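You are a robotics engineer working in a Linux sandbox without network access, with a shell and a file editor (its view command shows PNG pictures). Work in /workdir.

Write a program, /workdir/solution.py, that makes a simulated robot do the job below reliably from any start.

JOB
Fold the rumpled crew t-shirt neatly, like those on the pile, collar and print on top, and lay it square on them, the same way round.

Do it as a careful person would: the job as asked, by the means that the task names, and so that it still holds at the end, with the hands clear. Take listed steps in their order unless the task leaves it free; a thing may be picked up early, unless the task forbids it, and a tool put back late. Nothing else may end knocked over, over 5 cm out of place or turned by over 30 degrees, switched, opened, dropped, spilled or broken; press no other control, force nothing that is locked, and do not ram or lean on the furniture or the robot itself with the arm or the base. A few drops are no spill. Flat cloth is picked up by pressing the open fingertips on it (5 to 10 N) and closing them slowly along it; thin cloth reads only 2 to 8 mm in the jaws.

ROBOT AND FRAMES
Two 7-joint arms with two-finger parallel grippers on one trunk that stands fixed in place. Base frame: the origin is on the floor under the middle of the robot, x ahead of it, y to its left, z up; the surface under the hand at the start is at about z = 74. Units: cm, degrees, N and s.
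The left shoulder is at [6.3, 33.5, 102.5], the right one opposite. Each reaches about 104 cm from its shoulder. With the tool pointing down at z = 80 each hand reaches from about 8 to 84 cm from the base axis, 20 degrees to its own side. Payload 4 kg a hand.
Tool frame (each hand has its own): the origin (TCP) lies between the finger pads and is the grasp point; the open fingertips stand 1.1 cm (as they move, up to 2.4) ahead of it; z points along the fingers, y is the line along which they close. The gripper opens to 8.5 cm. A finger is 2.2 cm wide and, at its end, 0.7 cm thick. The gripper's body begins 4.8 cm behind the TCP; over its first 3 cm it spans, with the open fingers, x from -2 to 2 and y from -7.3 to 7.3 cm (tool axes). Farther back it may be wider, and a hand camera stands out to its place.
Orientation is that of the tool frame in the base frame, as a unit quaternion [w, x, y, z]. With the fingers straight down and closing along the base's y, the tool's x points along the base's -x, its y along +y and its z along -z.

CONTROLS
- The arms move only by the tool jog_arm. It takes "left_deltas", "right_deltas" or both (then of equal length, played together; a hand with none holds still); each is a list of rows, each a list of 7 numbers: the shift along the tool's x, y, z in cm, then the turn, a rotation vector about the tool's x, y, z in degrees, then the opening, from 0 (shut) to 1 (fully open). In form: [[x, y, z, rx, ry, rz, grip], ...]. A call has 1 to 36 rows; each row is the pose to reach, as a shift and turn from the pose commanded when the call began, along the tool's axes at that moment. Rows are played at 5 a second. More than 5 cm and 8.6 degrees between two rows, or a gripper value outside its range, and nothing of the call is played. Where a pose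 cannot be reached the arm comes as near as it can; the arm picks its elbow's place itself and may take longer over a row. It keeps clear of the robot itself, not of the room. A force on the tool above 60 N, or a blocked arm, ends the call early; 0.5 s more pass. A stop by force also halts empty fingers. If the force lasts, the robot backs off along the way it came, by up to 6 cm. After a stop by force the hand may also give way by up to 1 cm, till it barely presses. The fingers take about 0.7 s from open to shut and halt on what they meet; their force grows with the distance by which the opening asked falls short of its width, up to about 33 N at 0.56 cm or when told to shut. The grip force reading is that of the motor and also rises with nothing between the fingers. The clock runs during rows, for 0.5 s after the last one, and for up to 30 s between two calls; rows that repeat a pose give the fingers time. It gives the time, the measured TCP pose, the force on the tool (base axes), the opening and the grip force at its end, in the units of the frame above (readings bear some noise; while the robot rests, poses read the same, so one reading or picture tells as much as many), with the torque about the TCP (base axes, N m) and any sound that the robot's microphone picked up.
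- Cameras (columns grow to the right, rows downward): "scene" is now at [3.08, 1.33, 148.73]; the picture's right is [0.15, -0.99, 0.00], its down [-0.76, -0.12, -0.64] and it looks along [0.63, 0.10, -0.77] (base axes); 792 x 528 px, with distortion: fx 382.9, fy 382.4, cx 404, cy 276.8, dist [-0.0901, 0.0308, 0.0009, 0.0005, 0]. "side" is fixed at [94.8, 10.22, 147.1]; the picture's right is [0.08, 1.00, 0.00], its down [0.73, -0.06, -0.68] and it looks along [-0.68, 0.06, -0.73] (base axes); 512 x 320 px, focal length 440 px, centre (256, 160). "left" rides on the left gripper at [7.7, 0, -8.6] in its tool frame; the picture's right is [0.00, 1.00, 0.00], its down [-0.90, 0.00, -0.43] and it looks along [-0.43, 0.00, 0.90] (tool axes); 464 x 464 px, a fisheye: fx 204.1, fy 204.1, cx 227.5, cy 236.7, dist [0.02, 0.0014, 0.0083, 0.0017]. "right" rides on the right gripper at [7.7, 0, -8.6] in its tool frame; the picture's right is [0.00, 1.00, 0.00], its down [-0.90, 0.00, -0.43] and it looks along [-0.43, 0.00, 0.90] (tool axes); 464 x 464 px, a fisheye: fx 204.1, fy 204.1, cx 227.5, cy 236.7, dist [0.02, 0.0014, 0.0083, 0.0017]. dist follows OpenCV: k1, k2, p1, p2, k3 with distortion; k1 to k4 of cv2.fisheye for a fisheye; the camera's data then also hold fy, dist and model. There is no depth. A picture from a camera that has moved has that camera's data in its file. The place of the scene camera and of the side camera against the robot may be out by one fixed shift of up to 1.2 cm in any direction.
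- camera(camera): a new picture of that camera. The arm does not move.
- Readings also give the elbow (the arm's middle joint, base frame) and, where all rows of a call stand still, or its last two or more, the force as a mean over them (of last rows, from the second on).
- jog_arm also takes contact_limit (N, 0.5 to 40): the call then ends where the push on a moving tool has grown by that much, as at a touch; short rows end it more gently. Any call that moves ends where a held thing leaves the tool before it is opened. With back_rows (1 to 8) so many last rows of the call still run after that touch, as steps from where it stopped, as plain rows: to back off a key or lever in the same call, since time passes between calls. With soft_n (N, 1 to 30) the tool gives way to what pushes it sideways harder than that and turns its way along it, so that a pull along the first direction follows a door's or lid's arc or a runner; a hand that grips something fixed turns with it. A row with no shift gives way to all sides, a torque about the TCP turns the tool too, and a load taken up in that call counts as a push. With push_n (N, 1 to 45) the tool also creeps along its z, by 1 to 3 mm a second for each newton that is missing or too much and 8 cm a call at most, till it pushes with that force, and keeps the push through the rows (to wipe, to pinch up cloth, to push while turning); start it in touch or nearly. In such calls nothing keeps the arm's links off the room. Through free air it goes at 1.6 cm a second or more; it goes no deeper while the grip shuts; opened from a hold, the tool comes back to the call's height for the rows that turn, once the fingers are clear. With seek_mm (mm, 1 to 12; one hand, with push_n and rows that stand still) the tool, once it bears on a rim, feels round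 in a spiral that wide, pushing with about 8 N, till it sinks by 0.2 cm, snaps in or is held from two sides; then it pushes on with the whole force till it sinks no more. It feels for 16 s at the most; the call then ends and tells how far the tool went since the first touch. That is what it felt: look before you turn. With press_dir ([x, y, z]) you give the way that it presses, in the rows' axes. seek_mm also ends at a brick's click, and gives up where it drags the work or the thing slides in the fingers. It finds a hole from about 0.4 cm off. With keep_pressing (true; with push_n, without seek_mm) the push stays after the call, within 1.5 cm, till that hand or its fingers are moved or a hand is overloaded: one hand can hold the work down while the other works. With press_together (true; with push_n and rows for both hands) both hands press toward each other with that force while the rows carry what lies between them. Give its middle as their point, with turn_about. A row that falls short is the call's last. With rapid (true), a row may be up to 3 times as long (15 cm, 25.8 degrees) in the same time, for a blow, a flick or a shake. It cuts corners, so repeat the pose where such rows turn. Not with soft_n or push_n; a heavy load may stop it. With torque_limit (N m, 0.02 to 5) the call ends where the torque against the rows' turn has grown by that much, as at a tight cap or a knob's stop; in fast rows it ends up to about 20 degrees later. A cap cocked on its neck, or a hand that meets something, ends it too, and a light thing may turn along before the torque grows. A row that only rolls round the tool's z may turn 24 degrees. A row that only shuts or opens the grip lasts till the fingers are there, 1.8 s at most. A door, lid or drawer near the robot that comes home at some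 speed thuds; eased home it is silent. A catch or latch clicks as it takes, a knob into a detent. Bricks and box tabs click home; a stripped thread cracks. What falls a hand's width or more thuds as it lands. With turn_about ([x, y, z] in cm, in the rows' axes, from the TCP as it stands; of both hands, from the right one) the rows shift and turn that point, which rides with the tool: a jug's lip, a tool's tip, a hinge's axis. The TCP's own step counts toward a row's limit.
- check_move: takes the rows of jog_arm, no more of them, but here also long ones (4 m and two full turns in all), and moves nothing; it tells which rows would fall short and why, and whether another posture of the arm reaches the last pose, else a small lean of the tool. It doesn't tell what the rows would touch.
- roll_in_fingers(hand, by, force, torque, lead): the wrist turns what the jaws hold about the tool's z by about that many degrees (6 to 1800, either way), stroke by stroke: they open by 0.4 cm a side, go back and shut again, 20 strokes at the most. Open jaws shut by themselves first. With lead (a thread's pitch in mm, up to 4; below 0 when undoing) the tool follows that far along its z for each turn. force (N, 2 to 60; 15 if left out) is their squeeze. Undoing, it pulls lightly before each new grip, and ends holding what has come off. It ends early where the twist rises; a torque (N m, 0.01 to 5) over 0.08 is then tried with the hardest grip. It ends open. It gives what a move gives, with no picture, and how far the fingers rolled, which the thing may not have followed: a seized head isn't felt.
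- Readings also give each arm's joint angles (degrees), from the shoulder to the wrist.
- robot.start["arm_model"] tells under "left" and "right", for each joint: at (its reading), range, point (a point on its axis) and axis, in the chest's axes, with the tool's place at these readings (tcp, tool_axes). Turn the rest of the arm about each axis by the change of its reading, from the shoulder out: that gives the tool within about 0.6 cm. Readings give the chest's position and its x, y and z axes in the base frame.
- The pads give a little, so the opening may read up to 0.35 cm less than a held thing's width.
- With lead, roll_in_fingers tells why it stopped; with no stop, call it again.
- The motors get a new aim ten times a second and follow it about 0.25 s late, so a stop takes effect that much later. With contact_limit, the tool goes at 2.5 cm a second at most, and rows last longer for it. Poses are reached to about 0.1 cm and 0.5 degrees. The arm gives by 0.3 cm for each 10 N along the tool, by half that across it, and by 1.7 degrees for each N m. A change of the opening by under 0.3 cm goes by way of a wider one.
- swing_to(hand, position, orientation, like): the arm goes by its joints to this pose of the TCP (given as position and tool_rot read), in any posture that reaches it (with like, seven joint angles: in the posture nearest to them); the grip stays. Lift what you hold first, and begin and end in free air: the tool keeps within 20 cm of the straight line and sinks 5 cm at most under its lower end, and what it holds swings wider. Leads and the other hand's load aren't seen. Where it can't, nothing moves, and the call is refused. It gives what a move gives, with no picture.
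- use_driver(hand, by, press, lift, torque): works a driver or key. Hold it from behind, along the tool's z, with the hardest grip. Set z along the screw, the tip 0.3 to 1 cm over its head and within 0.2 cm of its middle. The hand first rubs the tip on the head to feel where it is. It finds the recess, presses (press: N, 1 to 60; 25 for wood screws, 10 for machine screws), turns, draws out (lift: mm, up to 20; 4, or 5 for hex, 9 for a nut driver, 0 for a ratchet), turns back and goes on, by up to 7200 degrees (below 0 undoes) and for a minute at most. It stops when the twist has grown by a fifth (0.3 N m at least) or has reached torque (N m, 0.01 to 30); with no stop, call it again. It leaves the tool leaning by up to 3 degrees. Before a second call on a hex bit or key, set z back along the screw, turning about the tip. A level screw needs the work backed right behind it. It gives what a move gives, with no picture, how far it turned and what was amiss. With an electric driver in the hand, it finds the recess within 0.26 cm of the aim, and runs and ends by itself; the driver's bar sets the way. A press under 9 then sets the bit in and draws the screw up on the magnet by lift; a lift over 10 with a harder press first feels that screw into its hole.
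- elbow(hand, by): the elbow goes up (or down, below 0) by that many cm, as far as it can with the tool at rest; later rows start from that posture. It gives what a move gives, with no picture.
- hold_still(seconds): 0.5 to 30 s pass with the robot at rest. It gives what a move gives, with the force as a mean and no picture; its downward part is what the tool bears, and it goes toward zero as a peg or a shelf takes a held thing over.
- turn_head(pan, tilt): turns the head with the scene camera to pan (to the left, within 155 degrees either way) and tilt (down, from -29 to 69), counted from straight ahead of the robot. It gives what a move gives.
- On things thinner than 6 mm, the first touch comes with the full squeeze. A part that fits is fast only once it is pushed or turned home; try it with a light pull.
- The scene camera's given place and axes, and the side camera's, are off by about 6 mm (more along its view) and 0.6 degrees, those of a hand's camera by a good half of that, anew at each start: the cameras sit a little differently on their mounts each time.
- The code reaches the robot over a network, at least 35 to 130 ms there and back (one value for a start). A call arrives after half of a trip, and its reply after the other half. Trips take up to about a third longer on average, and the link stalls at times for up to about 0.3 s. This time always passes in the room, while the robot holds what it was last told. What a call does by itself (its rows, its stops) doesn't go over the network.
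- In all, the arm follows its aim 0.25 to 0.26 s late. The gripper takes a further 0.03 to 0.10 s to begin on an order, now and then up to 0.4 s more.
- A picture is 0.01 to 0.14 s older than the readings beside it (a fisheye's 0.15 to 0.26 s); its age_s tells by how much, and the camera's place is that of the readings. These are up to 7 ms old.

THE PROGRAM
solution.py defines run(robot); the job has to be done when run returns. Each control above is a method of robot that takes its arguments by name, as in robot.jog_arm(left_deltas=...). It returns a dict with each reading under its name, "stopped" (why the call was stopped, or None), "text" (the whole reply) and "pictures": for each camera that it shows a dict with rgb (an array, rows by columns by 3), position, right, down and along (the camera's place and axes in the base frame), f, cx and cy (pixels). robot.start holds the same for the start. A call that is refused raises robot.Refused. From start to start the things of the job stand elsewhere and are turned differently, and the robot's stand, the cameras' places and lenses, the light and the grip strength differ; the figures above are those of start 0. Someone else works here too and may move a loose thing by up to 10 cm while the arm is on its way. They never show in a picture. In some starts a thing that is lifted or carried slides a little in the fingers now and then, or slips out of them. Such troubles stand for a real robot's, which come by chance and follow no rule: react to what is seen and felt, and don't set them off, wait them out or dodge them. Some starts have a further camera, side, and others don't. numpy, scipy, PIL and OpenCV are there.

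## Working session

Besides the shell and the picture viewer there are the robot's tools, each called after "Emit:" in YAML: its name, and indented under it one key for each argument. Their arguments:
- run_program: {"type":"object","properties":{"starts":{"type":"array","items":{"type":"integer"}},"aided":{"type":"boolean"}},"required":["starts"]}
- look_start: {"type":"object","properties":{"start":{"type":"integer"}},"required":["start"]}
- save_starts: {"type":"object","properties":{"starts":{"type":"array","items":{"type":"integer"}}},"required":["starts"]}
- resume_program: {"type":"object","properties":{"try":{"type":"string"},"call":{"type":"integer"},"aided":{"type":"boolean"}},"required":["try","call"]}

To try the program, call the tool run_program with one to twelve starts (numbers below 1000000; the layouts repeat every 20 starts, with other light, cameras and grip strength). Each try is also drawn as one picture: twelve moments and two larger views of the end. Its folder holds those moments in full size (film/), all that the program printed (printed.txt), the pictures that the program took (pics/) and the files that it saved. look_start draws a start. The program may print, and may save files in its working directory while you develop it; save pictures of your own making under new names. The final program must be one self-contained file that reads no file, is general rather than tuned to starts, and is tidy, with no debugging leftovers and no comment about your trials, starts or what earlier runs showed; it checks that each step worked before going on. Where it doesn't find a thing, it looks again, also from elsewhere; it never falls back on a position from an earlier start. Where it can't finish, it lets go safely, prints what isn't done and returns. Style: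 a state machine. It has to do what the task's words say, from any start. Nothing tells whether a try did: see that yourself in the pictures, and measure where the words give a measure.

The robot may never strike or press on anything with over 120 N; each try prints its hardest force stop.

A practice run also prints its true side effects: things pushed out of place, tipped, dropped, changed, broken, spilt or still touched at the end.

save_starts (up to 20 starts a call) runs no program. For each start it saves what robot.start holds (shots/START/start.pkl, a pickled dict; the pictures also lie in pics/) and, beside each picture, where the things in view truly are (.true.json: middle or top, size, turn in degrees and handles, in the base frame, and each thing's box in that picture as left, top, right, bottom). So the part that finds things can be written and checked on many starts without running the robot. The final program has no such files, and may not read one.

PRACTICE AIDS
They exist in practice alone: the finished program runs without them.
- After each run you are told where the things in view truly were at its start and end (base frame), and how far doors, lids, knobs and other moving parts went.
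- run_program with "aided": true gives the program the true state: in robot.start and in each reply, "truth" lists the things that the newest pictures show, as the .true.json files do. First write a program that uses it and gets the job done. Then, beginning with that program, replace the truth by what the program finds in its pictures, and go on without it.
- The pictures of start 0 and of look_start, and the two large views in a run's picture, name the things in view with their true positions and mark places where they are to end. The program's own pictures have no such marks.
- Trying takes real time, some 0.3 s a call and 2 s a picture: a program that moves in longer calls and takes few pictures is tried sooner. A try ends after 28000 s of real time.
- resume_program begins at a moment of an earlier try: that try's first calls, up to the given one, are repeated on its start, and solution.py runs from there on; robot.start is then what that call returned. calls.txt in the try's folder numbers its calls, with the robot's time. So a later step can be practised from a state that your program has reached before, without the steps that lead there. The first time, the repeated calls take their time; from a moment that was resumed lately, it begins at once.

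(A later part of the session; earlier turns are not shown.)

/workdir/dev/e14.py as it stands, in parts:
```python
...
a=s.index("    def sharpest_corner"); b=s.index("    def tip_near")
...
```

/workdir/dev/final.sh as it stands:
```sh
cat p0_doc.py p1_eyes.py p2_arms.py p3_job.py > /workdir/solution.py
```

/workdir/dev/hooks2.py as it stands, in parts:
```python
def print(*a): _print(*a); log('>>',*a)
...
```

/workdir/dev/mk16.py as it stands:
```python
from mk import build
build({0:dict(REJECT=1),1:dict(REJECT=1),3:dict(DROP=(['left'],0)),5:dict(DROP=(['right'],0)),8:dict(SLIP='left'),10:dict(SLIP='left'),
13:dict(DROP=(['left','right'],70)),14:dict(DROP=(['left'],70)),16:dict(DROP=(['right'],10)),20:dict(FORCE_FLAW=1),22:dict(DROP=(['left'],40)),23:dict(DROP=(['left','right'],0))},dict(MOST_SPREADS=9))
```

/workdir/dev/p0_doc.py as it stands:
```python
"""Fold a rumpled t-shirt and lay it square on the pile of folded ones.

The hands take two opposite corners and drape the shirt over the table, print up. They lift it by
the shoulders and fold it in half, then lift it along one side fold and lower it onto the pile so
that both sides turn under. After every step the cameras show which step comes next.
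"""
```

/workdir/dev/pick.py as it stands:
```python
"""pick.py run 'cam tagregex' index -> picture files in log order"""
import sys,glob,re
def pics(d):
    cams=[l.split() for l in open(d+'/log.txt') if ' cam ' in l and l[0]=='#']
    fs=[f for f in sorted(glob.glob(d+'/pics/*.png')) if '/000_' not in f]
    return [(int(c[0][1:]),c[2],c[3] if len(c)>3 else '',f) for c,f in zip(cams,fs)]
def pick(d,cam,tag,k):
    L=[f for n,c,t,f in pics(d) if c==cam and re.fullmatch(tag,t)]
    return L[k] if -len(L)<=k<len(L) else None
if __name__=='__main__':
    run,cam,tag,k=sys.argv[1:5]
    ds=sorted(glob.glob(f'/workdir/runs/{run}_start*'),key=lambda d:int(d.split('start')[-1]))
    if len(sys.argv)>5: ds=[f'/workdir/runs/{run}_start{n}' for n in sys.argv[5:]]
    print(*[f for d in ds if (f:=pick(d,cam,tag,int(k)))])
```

```bash
cd /workdir/dev; cat p0_doc.py p1_eyes.py p2_arms.py p3_job.py | cmp - final_v17.py && python3 mk16.py && python3 -m py_compile /workdir/solution.py && tail -c 900 /workdir/solution.py
```

```text
   V=VARIANTS.get(robot.start['pictures']['scene']['f'],{}); log(V); globals().update(V)
    try: Job(Logged(robot)).run()
    except Exception: log(traceback.format_exc()); _print('crash')

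VARIANTS={382.9: {'n': 0, 'MOST_SPREADS': 9, 'REJECT': 1}, 447.1: {'n': 1, 'MOST_SPREADS': 9, 'REJECT': 1}, 364.7: {'n': 3, 'MOST_SPREADS': 9, 'DROP': (['left'], 0)}, 447.6: {'n': 5, 'MOST_SPREADS': 9, 'DROP': (['right'], 0)}, 351.9: {'n': 8, 'MOST_SPREADS': 9, 'SLIP': 'left'}, 347.7: {'n': 10, 'MOST_SPREADS': 9, 'SLIP': 'left'}, 466.8: {'n': 13, 'MOST_SPREADS': 9, 'DROP': (['left', 'right'], 70)}, 461.2: {'n': 14, 'MOST_SPREADS': 9, 'DROP': (['left'], 70)}, 423.6: {'n': 16, 'MOST_SPREADS': 9, 'DROP': (['right'], 10)}, 349.9: {'n': 20, 'MOST_SPREADS': 9, 'FORCE_FLAW': 1}, 350.6: {'n': 22, 'MOST_SPREADS': 9, 'DROP': (['left'], 40)}, 381.9: {'n': 23, 'MOST_SPREADS': 9, 'DROP': (['left', 'right'], 0)}}
```

Emit:
run_program:
  starts: [0,1,3,5,8,10,13,14,16,20,22,23]
  aided: true

```text
start 0: the program ran to its end; ended at 551 s after 284 calls; force stops 0; side effects: none; picture: runs/019_start0/film.png
truly, at the start (base frame, cm): blue crew t-shirt middle [57.7, 14.7, 78.4], its own corners (two of the hem, then the upper outer ends) [[48.3, 13.9, 74.4], [58.7, 16.6, 74.2], [49.6, 2.2, 75.2], [50.8, 20.7, 74.1]], the middle of its top edge [68.6, 11.6, 74.5], 12% lying open; folded crew t-shirt middle [54.3, -33.7, 77.7], turned -79.0 degrees; folded crew t-shirt middle [54.5, -32.5, 75.7], turned -82.0 degrees; shirt board middle [54.1, -33.5, 74.4], turned -81.0 degrees
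truly, at the end (base frame, cm): blue crew t-shirt middle [51.3, -34.5, 79.8], its own corners (two of the hem, then the upper outer ends) [[65.5, -24.7, 79.3], [60.5, -35.0, 78.8], [53.9, -30.6, 79.0], [59.8, -36.2, 80.2]], the middle of its top edge [69.1, -33.2, 78.9], 30% lying open; folded crew t-shirt middle [54.3, -33.7, 77.7], turned -79.0 degrees; folded crew t-shirt middle [54.5, -32.5, 75.7], turned -82.0 degrees
get ready
survey
take corner
spread
survey
take corner
spread
survey
take corner
spread
survey
take corner
spread
survey
take corner
spread
survey
take corner
spread
survey
take corner
spread
survey
take corner
spread
survey
take corner
spread
survey
fold in half
survey
fold sides onto pile
pat flat
inspect
done: the shirt is folded and lies square on the pile

start 1: the program ran to its end; ended at 441 s after 222 calls; force stops 0; side effects: none; picture: runs/019_start1/film.png
truly, at the start (base frame, cm): blue crew t-shirt middle [59.3, 10.2, 78.4], its own corners (two of the hem, then the upper outer ends) [[68.7, 11.0, 74.4], [58.3, 8.4, 74.2], [67.4, 22.8, 75.2], [66.2, 4.3, 74.1]], the middle of its top edge [48.4, 13.4, 74.5], 12% lying open; folded crew t-shirt middle [56.0, -34.1, 77.7], turned -94.0 degrees; folded crew t-shirt middle [56.5, -34.2, 75.7], turned -96.0 degrees; shirt board middle [55.9, -33.8, 74.4], turned -95.0 degrees
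truly, at the end (base frame, cm): blue crew t-shirt middle [77.4, 4.6, 74.6], its own corners (two of the hem, then the upper outer ends) [[63.7, 0.2, 74.2], [79.1, -32.7, 74.2], [51.9, -10.8, 74.1], [95.2, 40.8, 74.5]], the middle of its top edge [63.3, 24.2, 74.3], 59% lying open; folded crew t-shirt middle [56.0, -34.1, 77.7], turned -94.0 degrees; folded crew t-shirt middle [56.5, -34.2, 75.7], turned -96.0 degrees
get ready
survey
take corner
spread
survey
take corner
spread
survey
take corner
spread
survey
take corner
spread
survey
take corner
spread
survey
take corner
spread
survey
take corner
spread
survey
take corner
spread
survey
take corner
spread
survey
give up
NOT DONE: the shirt is not folded and lying square on the pile

start 3: the program ran to its end; ended at 326 s after 167 calls; force stops 0; side effects: none; picture: runs/019_start3/film.png
truly, at the start (base frame, cm): blue crew t-shirt middle [57.7, 14.8, 78.4], its own corners (two of the hem, then the upper outer ends) [[48.3, 13.9, 74.4], [58.7, 16.6, 74.2], [49.6, 2.2, 75.2], [50.8, 20.7, 74.1]], the middle of its top edge [68.6, 11.6, 74.5], 12% lying open; folded crew t-shirt middle [56.4, -33.1, 77.7], turned -96.0 degrees; folded crew t-shirt middle [56.9, -33.3, 75.7], turned -99.0 degrees; shirt board middle [56.3, -32.9, 74.4], turned -98.0 degrees
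truly, at the end (base frame, cm): blue crew t-shirt middle [55.5, -33.1, 80.0], its own corners (two of the hem, then the upper outer ends) [[72.6, -31.0, 78.9], [67.4, -43.5, 78.9], [59.3, -31.5, 78.8], [60.1, -37.0, 79.8]], the middle of its top edge [71.1, -35.1, 79.4], 29% lying open; folded crew t-shirt middle [56.4, -33.1, 77.7], turned -96.0 degrees; folded crew t-shirt middle [56.9, -33.3, 75.7], turned -99.0 degrees
get ready
survey
take corner
spread
survey
fold in half
  trouble: injected drop
recover
survey
take corner
spread
survey
take corner
spread
survey
fold in half
survey
fold sides onto pile
pat flat
inspect
done: the shirt is folded and lies square on the pile

start 5: the program ran to its end; ended at 401 s after 209 calls; force stops 0; side effects: none; picture: runs/019_start5/film.png
truly, at the start (base frame, cm): blue crew t-shirt middle [57.7, 14.7, 78.4], its own corners (two of the hem, then the upper outer ends) [[48.3, 13.9, 74.4], [58.7, 16.6, 74.2], [49.6, 2.2, 75.2], [50.8, 20.7, 74.1]], the middle of its top edge [68.6, 11.6, 74.5], 12% lying open
truly, at the end (base frame, cm): blue crew t-shirt middle [50.9, -38.1, 79.8], its own corners (two of the hem, then the upper outer ends) [[65.1, -31.2, 78.9], [62.8, -42.6, 79.1], [56.2, -34.8, 78.8], [56.5, -40.9, 80.1]], the middle of its top edge [69.1, -37.8, 78.9], 31% lying open; folded crew t-shirt middle [51.4, -38.0, 77.7], turned -89.0 degrees; folded crew t-shirt middle [52.0, -37.5, 75.7], turned -91.0 degrees
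get ready
survey
take corner
spread
survey
fold in half
  trouble: injected drop
recover
survey
take corner
spread
survey
fold in half
survey
take corner
spread
survey
take corner
spread
survey
fold in half
survey
fold sides onto pile
pat flat
inspect
done: the shirt is folded and lies square on the pile

start 8: the program ran to its end; ended at 550 s after 259 calls; force stops 0; side effects: none; picture: runs/019_start8/film.png
truly, at the start (base frame, cm): blue crew t-shirt middle [57.7, 14.8, 78.4], its own corners (two of the hem, then the upper outer ends) [[48.3, 13.9, 74.4], [58.7, 16.6, 74.2], [49.6, 2.2, 75.2], [50.8, 20.7, 74.1]], the middle of its top edge [68.6, 11.6, 74.5], 12% lying open
truly, at the end (base frame, cm): blue crew t-shirt middle [77.1, 6.4, 74.7], its own corners (two of the hem, then the upper outer ends) [[56.9, 8.4, 74.2], [78.6, -27.2, 74.2], [58.5, -14.5, 74.1], [88.6, 45.7, 74.6]], the middle of its top edge [60.5, 21.1, 74.2], 57% lying open; folded crew t-shirt middle [54.9, -37.9, 77.7], turned -85.0 degrees; folded crew t-shirt middle [55.2, -37.0, 75.7], turned -87.0 degrees
get ready
survey
take corner
spread
  trouble: injected slip
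recover
survey
take corner
  trouble: the left hand is empty
recover
survey
take corner
  trouble: the left hand is empty
recover
survey
take corner
  trouble: the left hand is empty
recover
survey
take corner
  trouble: the left hand is empty
recover
survey
take corner
spread
survey
take corner
spread
survey
take corner
spread
survey
take corner
spread
survey
take corner
spread
survey
take corner
spread
survey
take corner
spread
survey
take corner
spread
survey
give up
NOT DONE: the shirt is not folded and lying square on the pile

start 10: the program ran to its end; ended at 457 s after 231 calls; force stops 0; side effects: none; picture: runs/019_start10/film.png
truly, at the start (base frame, cm): blue crew t-shirt middle [59.3, 10.2, 78.4], its own corners (two of the hem, then the upper outer ends) [[68.7, 11.0, 74.4], [58.3, 8.4, 74.2], [67.4, 22.8, 75.2], [66.2, 4.3, 74.1]], the middle of its top edge [48.4, 13.4, 74.5], 12% lying open; folded crew t-shirt middle [53.2, -38.9, 77.7], turned -95.0 degrees; folded crew t-shirt middle [53.7, -39.1, 75.7], turned -98.0 degrees
truly, at the end (base frame, cm): blue crew t-shirt middle [73.1, 9.6, 74.6], its own corners (two of the hem, then the upper outer ends) [[60.2, -13.5, 74.2], [57.5, 27.8, 74.2], [90.0, 44.6, 74.8], [91.3, -25.1, 74.1]], the middle of its top edge [79.9, 9.3, 74.2], 66% lying open; folded crew t-shirt middle [53.2, -38.9, 77.7], turned -95.0 degrees; folded crew t-shirt middle [53.7, -39.1, 75.7], turned -98.0 degrees
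get ready
survey
take corner
spread
  trouble: injected slip
recover
survey
take corner
spread
survey
take corner
spread
survey
take corner
spread
survey
take corner
spread
survey
take corner
spread
survey
take corner
spread
survey
take corner
spread
survey
take corner
spread
survey
give up
NOT DONE: the shirt is not folded and lying square on the pile

start 13: the program ran to its end; ended at 511 s after 268 calls; force stops 0; side effects: none; picture: runs/019_start13/film.png
truly, at the start (base frame, cm): blue crew t-shirt middle [57.7, 14.7, 78.4], its own corners (two of the hem, then the upper outer ends) [[48.3, 13.9, 74.4], [58.7, 16.6, 74.2], [49.6, 2.2, 75.2], [50.8, 20.7, 74.1]], the middle of its top edge [68.6, 11.6, 74.5], 12% lying open; folded crew t-shirt middle [53.9, -36.2, 77.7], turned -92.0 degrees; folded crew t-shirt middle [54.4, -36.2, 75.7], turned -95.0 degrees; shirt board middle [53.7, -36.0, 74.4], turned -93.0 degrees
truly, at the end (base frame, cm): blue crew t-shirt middle [51.1, -36.4, 80.0], its own corners (two of the hem, then the upper outer ends) [[63.1, -32.1, 79.2], [55.2, -42.7, 80.4], [59.8, -33.3, 78.8], [57.7, -39.6, 80.1]], the middle of its top edge [69.6, -37.2, 78.9], 30% lying open; folded crew t-shirt middle [54.1, -36.4, 77.7], turned -93.0 degrees; folded crew t-shirt middle [54.6, -36.4, 75.7], turned -95.0 degrees
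get ready
survey
take corner
spread
survey
fold in half
survey
fold sides onto pile
  trouble: injected drop
recover
survey
take corner
  trouble: the left hand is empty
recover
survey
take corner
spread
survey
take corner
spread
survey
take corner
spread
survey
take corner
spread
survey
take corner
spread
survey
fold in half
survey
fold sides onto pile
pat flat
inspect
done: the shirt is folded and lies square on the pile

start 14: the program ran to its end; ended at 389 s after 208 calls; force stops 0; side effects: none; picture: runs/019_start14/film.png
truly, at the start (base frame, cm): blue crew t-shirt middle [57.7, 14.7, 78.4], its own corners (two of the hem, then the upper outer ends) [[48.3, 13.9, 74.4], [58.7, 16.6, 74.2], [49.6, 2.2, 75.2], [50.8, 20.7, 74.1]], the middle of its top edge [68.6, 11.6, 74.5], 12% lying open; folded crew t-shirt middle [55.8, -30.5, 77.7], turned -99.0 degrees; folded crew t-shirt middle [56.2, -30.3, 75.7], turned -102.0 degrees; shirt board middle [55.7, -30.3, 74.4], turned -101.0 degrees
truly, at the end (base frame, cm): blue crew t-shirt middle [55.6, -30.7, 79.9], its own corners (two of the hem, then the upper outer ends) [[71.2, -29.0, 78.9], [67.5, -38.8, 78.9], [61.2, -30.0, 78.8], [59.1, -33.4, 80.4]], the middle of its top edge [72.0, -33.2, 79.2], 29% lying open; folded crew t-shirt middle [55.8, -30.5, 77.7], turned -99.0 degrees
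get ready
survey
take corner
spread
survey
fold in half
survey
fold sides onto pile
  trouble: injected drop
recover
survey
take corner
spread
survey
take corner
spread
survey
take corner
spread
survey
fold in half
survey
fold sides onto pile
pat flat
inspect
done: the shirt is folded and lies square on the pile

start 16: the program ran to its end; ended at 371 s after 184 calls; force stops 0; side effects: none; picture: runs/019_start16/film.png
truly, at the start (base frame, cm): blue crew t-shirt middle [57.7, 14.8, 78.4], its own corners (two of the hem, then the upper outer ends) [[48.3, 13.9, 74.4], [58.7, 16.6, 74.2], [49.6, 2.2, 75.2], [50.8, 20.7, 74.1]], the middle of its top edge [68.6, 11.6, 74.5], 12% lying open
truly, at the end (base frame, cm): blue crew t-shirt middle [53.3, -39.3, 79.9], its own corners (two of the hem, then the upper outer ends) [[64.6, -37.6, 78.9], [68.5, -51.1, 78.7], [59.5, -37.8, 78.8], [60.3, -40.3, 79.9]], the middle of its top edge [71.0, -37.9, 79.0], 30% lying open; folded crew t-shirt middle [52.4, -39.5, 77.7], turned -85.0 degrees; folded crew t-shirt middle [52.8, -38.6, 75.7], turned -88.0 degrees
get ready
survey
take corner
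spread
survey
fold in half
survey
fold sides onto pile
  trouble: injected drop
recover
survey
take corner
spread
survey
take corner
spread
survey
fold in half
survey
fold sides onto pile
pat flat
inspect
done: the shirt is folded and lies square on the pile

start 20: the program ran to its end; ended at 612 s after 319 calls; force stops 0; side effects: none; picture: runs/019_start20/film.png
truly, at the start (base frame, cm): blue crew t-shirt middle [57.7, 14.7, 78.4], its own corners (two of the hem, then the upper outer ends) [[48.3, 13.9, 74.4], [58.7, 16.6, 74.2], [49.6, 2.2, 75.2], [50.8, 20.7, 74.1]], the middle of its top edge [68.6, 11.6, 74.5], 12% lying open; folded crew t-shirt middle [54.3, -33.7, 77.7], turned -79.0 degrees; folded crew t-shirt middle [54.5, -32.5, 75.7], turned -82.0 degrees; shirt board middle [54.1, -33.5, 74.4], turned -81.0 degrees
truly, at the end (base frame, cm): blue crew t-shirt middle [54.2, -34.0, 79.8], its own corners (two of the hem, then the upper outer ends) [[70.0, -23.6, 78.9], [69.8, -36.6, 78.9], [58.1, -30.7, 78.8], [58.1, -37.2, 80.5]], the middle of its top edge [69.9, -30.1, 79.3], 29% lying open; folded crew t-shirt middle [54.3, -33.7, 77.7], turned -79.0 degrees; folded crew t-shirt middle [54.5, -32.5, 75.7], turned -82.0 degrees
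get ready
survey
take corner
spread
survey
fold in half
survey
fold sides onto pile
pat flat
inspect
  flaw: forced
take off pile
survey
take corner
spread
survey
fold in half
survey
fold sides onto pile
pat flat
inspect
  flaw: the collar does not lie flat
take off pile
survey
take corner
spread
survey
take corner
spread
survey
fold in half
survey
fold sides onto pile
pat flat
inspect
done: the shirt is folded and lies square on the pile

start 22: the program ran to its end; ended at 485 s after 245 calls; force stops 0; side effects: none; picture: runs/019_start22/film.png
truly, at the start (base frame, cm): blue crew t-shirt middle [59.3, 10.2, 78.4], its own corners (two of the hem, then the upper outer ends) [[68.7, 11.0, 74.4], [58.3, 8.4, 74.2], [67.4, 22.8, 75.2], [66.2, 4.3, 74.1]], the middle of its top edge [48.4, 13.4, 74.5], 12% lying open
truly, at the end (base frame, cm): blue crew t-shirt middle [77.2, 5.6, 74.5], its own corners (two of the hem, then the upper outer ends) [[90.2, 46.8, 74.2], [65.6, 18.0, 74.2], [90.6, -29.9, 75.0], [46.0, 15.5, 74.3]], the middle of its top edge [63.5, -17.2, 74.2], 65% lying open; folded crew t-shirt middle [53.5, -36.6, 77.7], turned -90.0 degrees; folded crew t-shirt middle [54.1, -36.4, 75.7], turned -93.0 degrees
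get ready
survey
take corner
spread
survey
fold in half
  trouble: injected drop
recover
survey
take corner
spread
survey
take corner
spread
survey
take corner
spread
survey
take corner
spread
survey
take corner
spread
survey
take corner
spread
survey
take corner
spread
survey
take corner
spread
survey
give up
NOT DONE: the shirt is not folded and lying square on the pile

start 23: the program ran to its end; ended at 419 s after 229 calls; force stops 0; side effects: none; picture: runs/019_start23/film.png
truly, at the start (base frame, cm): blue crew t-shirt middle [57.7, 14.7, 78.4], its own corners (two of the hem, then the upper outer ends) [[48.3, 13.9, 74.4], [58.7, 16.6, 74.2], [49.6, 2.2, 75.2], [50.8, 20.7, 74.1]], the middle of its top edge [68.6, 11.6, 74.5], 12% lying open; folded crew t-shirt middle [56.4, -33.1, 77.7], turned -96.0 degrees; folded crew t-shirt middle [56.9, -33.3, 75.7], turned -99.0 degrees
truly, at the end (base frame, cm): blue crew t-shirt middle [54.9, -32.6, 79.9], its own corners (two of the hem, then the upper outer ends) [[70.0, -28.9, 79.6], [64.7, -40.0, 79.0], [59.7, -30.8, 78.8], [60.4, -36.1, 80.1]], the middle of its top edge [72.2, -34.4, 78.9], 30% lying open; folded crew t-shirt middle [56.4, -33.1, 77.7], turned -96.0 degrees; folded crew t-shirt middle [56.9, -33.3, 75.7], turned -99.0 degrees
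get ready
survey
take corner
spread
survey
fold in half
  trouble: injected drop
recover
survey
take corner
spread
survey
take corner
spread
survey
take corner
spread
survey
take corner
spread
survey
take corner
spread
survey
fold in half
survey
fold sides onto pile
pat flat
inspect
done: the shirt is folded and lies square on the pile
```

```bash
cd /workdir/dev; sh final.sh; cmp /workdir/solution.py final_v17.py && echo restored; cat surv.py; cat seq.py | head -40; ls /workdir/runs/019_start1; ls /workdir/runs/019_start1/pics | head -40
```

```text
restored
"""surv.py run start... : all survey views with the chosen corner"""
import sys,re
from pick import *
from cam import *
def rows(run,n):
    d=f'/workdir/runs/{run}_start{n}'; L=open(d+'/log.txt').read().split('\n'); P={k:f for k,c,t,f in pics(d)}; ims=[]
    for i,l in enumerate(L):
        if re.match(r'#\d+ cam scene survey',l):
            k=int(l.split()[0][1:]); x0,x1,y0,y1,s=28,100,-38,56,2.1
            im=top(load(P[k][:-4]),74.3,x0,x1,y0,y1,s); im=np.clip(im*(170/np.percentile(im,85)),0,255).astype('u1')
            px=lambda p:(int((y1-p[1])*s),int((x1-p[0])*s))
            own=[m for m in L[:i] if ' own ' in m]
            if own:
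                o=eval(re.search(r'own (\[\[.*?\]\])',own[-1])[1]); nk=eval(re.search(r'neck (\[.*?\])',own[-1])[1])
                for p,t in zip(o+[nk],'hHsSn'): cv2.putText(im,t,tuple(np.add(px(p),(-4,4)).tolist()),0,.42,(0,255,0),1)
            for m in L[i+1:]:
                if 'cam scene' in m and 'choose' not in m: break
                if m.startswith('tip'):
                    p=eval(re.findall(r'\[.*?\]',m)[-1]); cv2.circle(im,px(p),6,(255,0,0),1); break
            cv2.putText(im,f'{n}#{k}',(2,im.shape[0]-4),0,.4,(255,255,0),1); ims.append(im)
    while len(ims)%8: ims.append(ims[0]*0)
    return [np.hstack(ims[i:i+8]) for i in range(0,len(ims),8)]
Image.fromarray(np.vstack([r for n in sys.argv[2:] for r in rows(sys.argv[1],n)])).save('/tmp/a.png')
"""seq.py run start: every scene view of a try from above, with the program's reading"""
import sys,glob,os
exec(open('p1_eyes.py').read()); exec(open('p2_arms.py').read()); exec(open('p3_job.py').read())
from cam import load, top
from PIL import Image
ims=[]
for st in sys.argv[2:]:
  d=f'/workdir/runs/{sys.argv[1]}_start{st}'
  F=sorted(glob.glob(d+'/pics/*.png'))[:]; F=[f for f in F if not os.path.basename(f).startswith('000')]
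  cam=lambda f:f[:-4].split('_')[-1]; num=lambda f:int(os.path.basename(f).split('_')[0])
  V=lambda f:View(load(f[:-4]),View.cast_of(load(d+'/pics/000_'+cam(f))))
  pile=find_stack(V(F[0])); J=Job.__new__(Job); J.pile=pile
  for i,f in enumerate(F):
    if cam(f)!='scene': continue
    survey=cam(F[i-1])=='right' and num(F[i-1])==num(f)-1
    if not survey and (cam(F[i-1])=='scene'): continue
    x0,x1,y0,y1,s=28,100,-38,56,2.1
    im=top(load(f[:-4]),74.3,x0,x1,y0,y1,s); im=np.clip(im*(170/np.percentile(im,85)),0,255).astype('u1')
    px=lambda p:(int((y1-p[1])*s),int((x1-p[0])*s)); txt=''
    if survey:
        J.shape=sh=Shape(V(f),pile); m=sh.mask
        txt='side' if J.side_fold_plan() else 'half' if J.shoulder_plan() else '-'
        fo=find_fold(sh,FOLD_ANGLE); co=find_collar(sh) if area(sh.print)>5 else None
        print(num(f),txt,'area',round(area(m)),'print',round(area(sh.print)),fo and (round(fo[0].angle),round(fo[1],1),np.round(shoulder_creases(sh.creases,fo[0]),2)),co and (round(co[0].angle),round(co[1],2)))
        if txt=='-' and GRID[m][:,0].max()>84:
            J.draped=True; J.corner_side=None; p,dr=J.choose_corner()
            cv2.circle(im,px(p),5,(255,0,0),1); cv2.line(im,px(p),px(p+8*dr),(255,0,0),1)
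    cv2.putText(im,f'{st}#{num(f)} {txt}',(2,im.shape[0]-4),0,.4,(255,255,0),1); ims.append(im)
  while len(ims)%8: ims.append(ims[0]*0)
Image.fromarray(np.vstack([np.hstack(ims[i:i+8]) for i in range(0,len(ims),8)])).save('/tmp/a.png')
calls.txt
film
film.png
log.txt
pics
printed.txt
solution.py
000_left.json
000_left.png
000_right.json
000_right.png
000_scene.json
000_scene.png
000_side.json
000_side.png
007_right.json
007_right.png
008_scene.json
008_scene.png
009_scene.json
009_scene.png
010_left.json
010_left.png
011_right.json
011_right.png
013_left.json
013_left.png
020_scene.json
020_scene.png
022_right.json
022_right.png
038_right.json
038_right.png
039_scene.json
039_scene.png
042_left.json
042_left.png
051_scene.json
051_scene.png
053_right.json
053_right.png
068_right.json
068_right.png
069_scene.json
069_scene.png
071_left.json
071_left.png
```

```bash
cd /workdir/dev; python3 surv.py 019 0 1 10; cp /tmp/a.png /tmp/b.png; python3 surv.py 019 8 22 23
```

```text
(no output)
```

View /tmp/b.png

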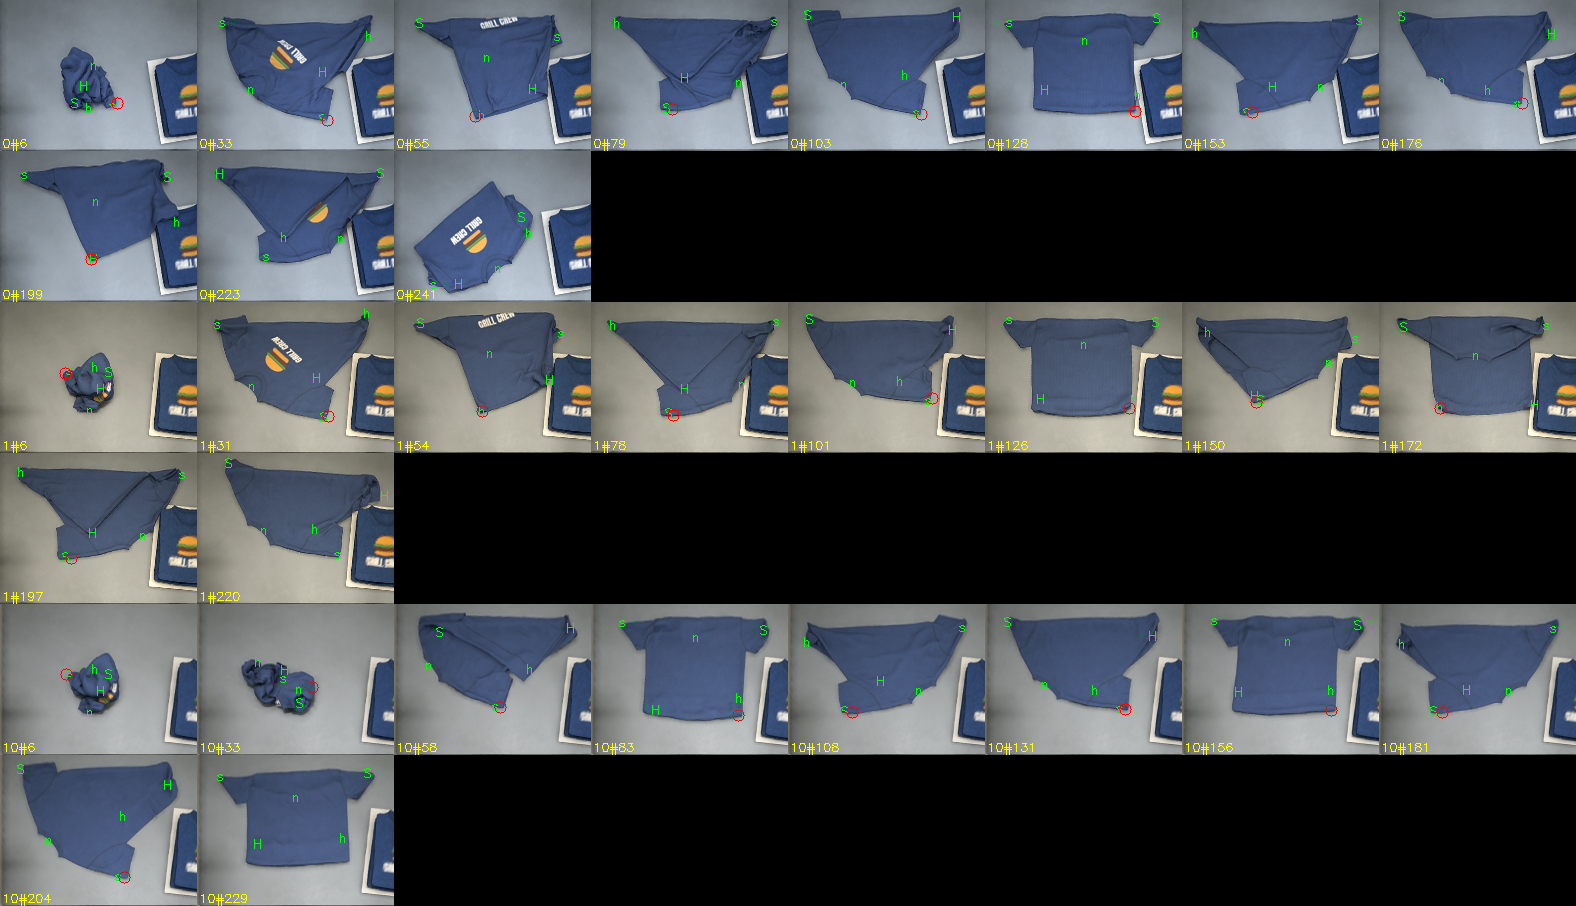

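View /tmp/a.png

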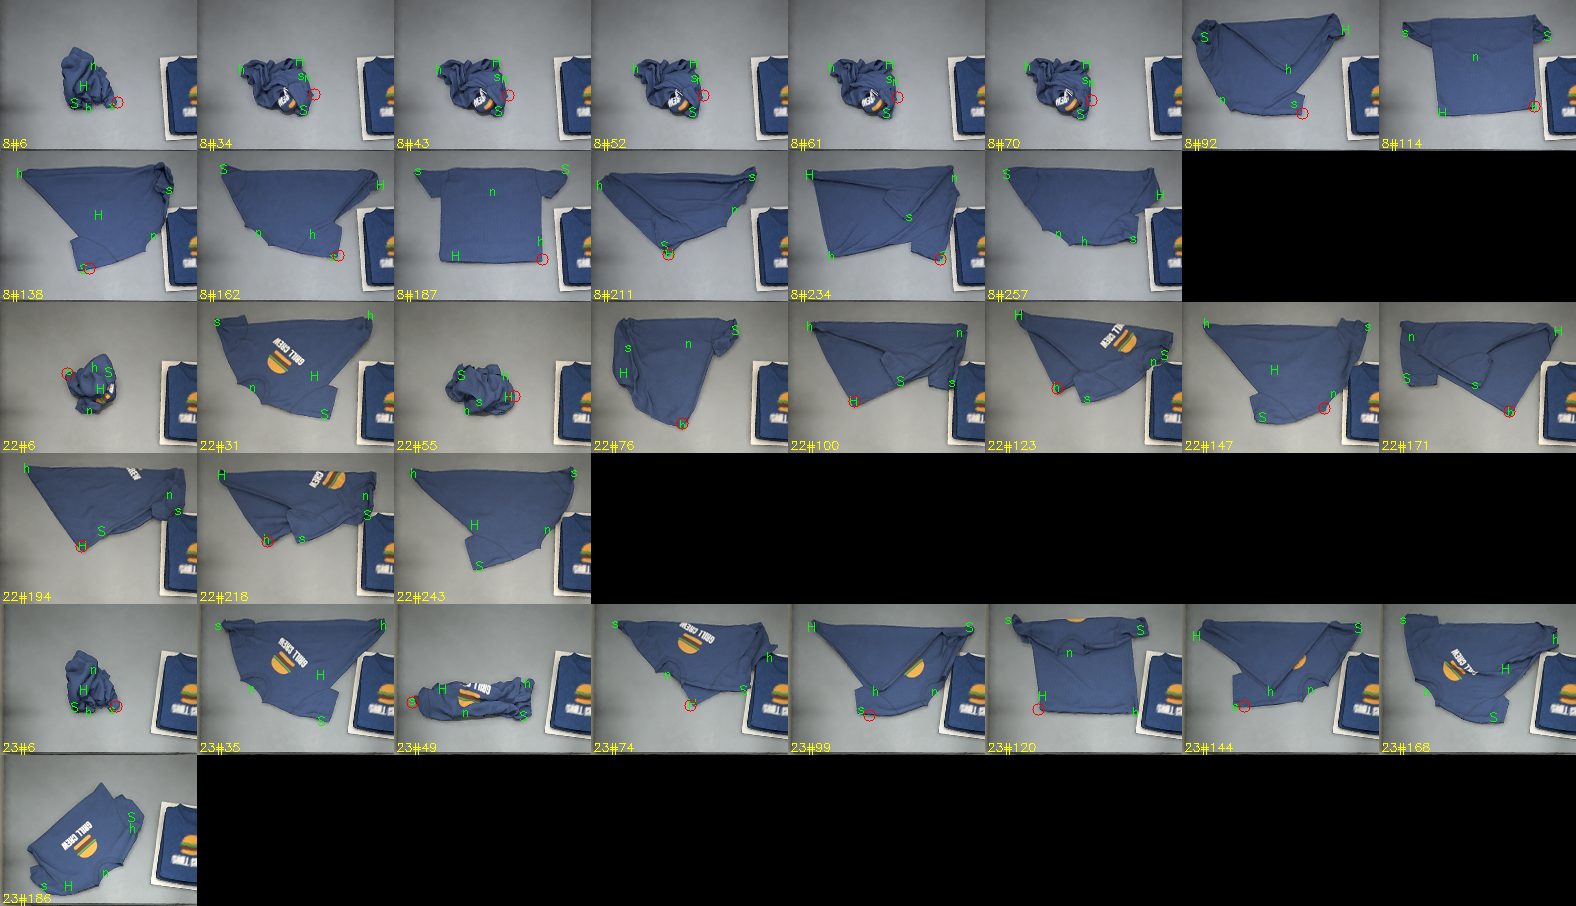

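```bash
cd /workdir/dev; cat > trans.py <<'E'
"""trans.py run...: state before, picked point, state after"""
import sys,re,glob,numpy as np
def state(o,nk):
    P=dict(zip('hHsSn',np.array(o+[nk])[:,:2]))
    if max(p[0] for p in P.values())<80: return None,P
    far={k:p for k,p in P.items() if p[0]>72}
    return max(far,key=lambda k:far[k][1]+.7*far[k][0])+min(far,key=lambda k:far[k][1]-.7*far[k][0]),P
for run in sys.argv[1:]:
  for d in sorted(glob.glob(f'/workdir/runs/{run}_start*'),key=lambda d:int(d.split('start')[-1])):
    L=open(d+'/log.txt').read().split('\n'); out=[]
    for i,l in enumerate(L):
        if re.match(r'#\d+ cam scene survey',l):
            own=[m for m in L[:i] if ' own ' in m]
            if not own: out.append('[start]'); continue
            o=eval(re.search(r'own (\[\[.*?\]\])',own[-1])[1]); nk=eval(re.search(r'neck (\[.*?\])',own[-1])[1])
            st,P=state(o,nk); nxt=[m for m in L[i+1:] if m.startswith('>>')][0][3:]
            t=''
            if nxt=='take corner':
                m=[m for m in L[i+1:] if m.startswith('tip')]
                if m:
                    p=np.array(eval(re.findall(r'\[.*?\]',m[0])[-1])); k=min(P,key=lambda k:np.linalg.norm(P[k]-p))
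                    t=f'{k}{np.linalg.norm(P[k]-p):.0f}@{float(m[0].split()[-1]):.0f}'
            out.append(f"({st or '..'}){t or nxt[:9]}")
    print(run,d.split('start')[-1],' '.join(out))
E
python3 trans.py 016 019; diff p1_eyes_v16.py p1_eyes.py; diff p3_job_v16.py p3_job.py
```

```text
016 0 (..)s2@-113 (sh)S5@174 (SH)s5@166 (sh)fold in h (..)s2@142 (sh)H1@177 (HS)fold in h (HS)fold in h (..)fold side
016 1 (..)s2@60 (sh)S6@170 (SH)s6@163 (sh)fold in h (..)fold side
016 3 (..)s2@-113 (sh)fold in h (..)H0@-97 (Hn)h2@162 (hn)H0@168 (HS)fold in h (..)h6@-97 (nn)S5@-139 (SH)s4@170 (sh)S5@169 (SH)s4@-175 (sh)fold in h (..)give up
016 5 (..)s3@-112 (sh)fold in h (..)h1@-104 (hn)H0@159 (HS)h7@125 (hs)S5@-162 (SH)h1@166 (hs)H7@131 (Hn)h0@158 (hn)H1@163 (HS)give up
016 8 (..)s3@-112 (..)n7@-88 (nH)h7@175 (hs)S2@164 (Hs)h3@151 (hn)H3@125 (Hn)S5@-109 (SH)s6@166 (sh)fold in h (..)s2@136 (sh)give up
016 10 (..)s2@65 (..)H2@-96 (HS)s4@142 (sS)H5@126 (HS)s6@-175 (sh)fold in h (..)fold side
016 13 (..)s3@-111 (sh)fold in h (..)fold side (..)h5@-0 (SH)h7@-129 (hn)H0@144 (HS)s4@-159 (sh)fold in h (..)fold side
016 14 (..)s3@-113 (sh)fold in h (..)fold side (..)s7@-88 (..)h4@-82 (SH)h7@-169 (hs)S5@167 (SH)s2@-146 (sS)H4@129 (HS)s5@-173 (sh)fold in h (..)fold side
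016 16 (..)s2@-113 (sh)fold in h (..)fold side (..)n9@-91 (nH)S5@121 (SH)s5@165 (sh)fold in h (..)s1@143 (sh)H3@-175 (HS)s6@-170 (sh)fold in h (..)fold side
016 20 (..)s3@-115 (sh)fold in h (..)fold side (..)s7@-100 (sh)S3@-138 (SH)s6@175 (sh)fold in h (..)s1@142 (sh)H0@178 (HS)fold in h (..)fold side
016 22 (..)s2@61 (sh)fold in h (..)H6@-84 (sS)h1@-137 (hs)S4@-170 (SH)s4@170 (sh)fold in h (..)fold side
016 23 (..)s2@-116 (sh)fold in h (..)s5@76 (sS)H4@126 (HS)s6@177 (sh)fold in h (..)fold side
019 0 (..)s2@-113 (sh)S3@-146 (Ss)h3@149 (hs)S3@178 (SH)s3@-147 (sS)h7@-142 (hs)S3@-172 (SH)s2@-137 (sS)H1@163 (HS)fold in h (..)fold side
019 1 (..)s2@61 (sh)S3@-146 (Ss)h0@152 (hs)S3@180 (SH)s2@-141 (sS)h5@-145 (hs)S2@158 (Ss)h1@127 (hs)S3@-176 (SH)give up
019 3 (..)s2@-113 (sh)fold in h (..)H0@-85 (HS)s3@-176 (sh)fold in h (..)fold side
019 5 (..)s2@-112 (sh)fold in h (..)h8@-95 (..)fold in h (..)h4@129 (HS)s3@-163 (sh)fold in h (..)fold side
019 8 (..)s3@-112 (..)n9@-90 (..)n8@-91 (..)n8@-93 (..)n8@-94 (..)n8@-94 (SH)s6@-141 (sS)h0@-137 (hs)S3@-171 (SH)s2@-141 (sS)h9@-137 (hs)H0@-179 (Hn)S2@-158 (SH)give up
019 10 (..)s2@65 (..)n7@-85 (SH)s3@-149 (sS)h8@-131 (hs)S4@179 (SH)s3@-141 (sS)h10@-136 (hs)S4@-176 (SH)s3@-145 (sS)give up
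019 13 (..)s3@-111 (sh)fold in h (..)fold side (..)n4@-31 (..)H5@-34 (nH)S2@-174 (SH)s2@-140 (sS)h1@-126 (hn)s4@-159 (sh)fold in h (..)fold side
019 14 (..)s3@-113 (sh)fold in h (..)fold side (..)s10@-96 (sh)H1@178 (HS)s3@-180 (sh)fold in h (..)fold side
019 16 (..)s2@-113 (sh)fold in h (..)fold side (..)H6@-101 (nh)s2@153 (sh)fold in h (..)fold side
019 20 (..)s3@-112 (sh)fold in h (..)fold side (..)s6@-84 (sh)fold in h (..)fold side (..)s7@-86 (sS)H0@129 (HS)fold in h (..)fold side
019 22 (..)s2@61 (sh)fold in h (..)H3@-91 (sS)h1@-159 (hn)H1@161 (HS)h1@160 (hs)n8@-143 (nH)h1@-165 (hn)H0@166 (Hn)h1@169 (hs)give up
019 23 (..)s2@-115 (sh)fold in h (..)s1@85 (sh)H1@164 (HS)s5@175 (sS)H6@135 (HS)s4@177 (sh)fold in h (..)fold side
161,162c161,162
<         A sleeve has one long straight edge only. It is taken some way along that edge, because then
<         the opposite corner of the hem hangs lower than the other sleeve.
---
>         A sleeve has one long straight edge only. One that points to the left is taken some way along
>         that edge, so that the opposite corner of the hem hangs lower than the other sleeve.
172c172
<             edges.append((np.sqrt(abs(np.linalg.eigvalsh(np.cov(edge.T))[0])), path[np.argmax(distance > 7)]))
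---
>             edges.append((np.sqrt(abs(np.linalg.eigvalsh(np.cov(edge.T))[0])), path[np.argmax(distance > 5.5)]))
174c174
<         if other_bend > bend + 0.4:
---
>         if other_bend > bend + 0.4 and place[1] < point[1] - 3:
296c296,297
<     dark, place = max(cross_creases(chart.creases, print_frame(chart, pile), (9.8, 12), (22, 31)), key=lambda crease: crease[0])
---
>     creases = cross_creases(chart.creases, print_frame(chart, pile), (9.8, 12), (22, 31))
>     dark, place = max(creases, key=lambda crease: crease[0])
303c304,305
<     cloth = np.any([np.zeros_like(chart.cloth), *[part for part in blobs(chart.cloth, 20) if beyond[part].min() < 0]], axis=0)
---
>     parts = [part for part in blobs(chart.cloth, 20) if beyond[part].min() < 0]
>     cloth = np.any([np.zeros_like(chart.cloth), *parts], axis=0)
9c9
< MOST_SPREADS, MOST_HALF_FOLDS, MOST_STROKES, MOST_TROUBLES = 15, 2, 2, 16
---
> MOST_SPREADS, MOST_HALF_FOLDS, MOST_STROKES, MOST_TROUBLES = 20, 2, 2, 16
180a181,182
>         # A line that stays slack ends at a cuff, which is a good corner to spread the shirt from.
>         self.fresh_corner = True
181a184
>         self.fresh_corner = False
289c292
<             # It hung from the corners at the far edge. Which of the others brings the print up depends on the side shown.
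---
>             # It hung from the far corners. The side it shows tells which near corner will bring the print up.
```

```bash
cd /workdir/dev; python3 surv.py 016 0 1 3 5 8 10; cp /tmp/a.png /tmp/b.png; python3 surv.py 016 13 14 16 20 22 23; python3 -c "
from PIL import Image
print(Image.open('/tmp/a.png').size, Image.open('/tmp/b.png').size)"
```

```text
(1576, 1510) (1576, 1510)
```

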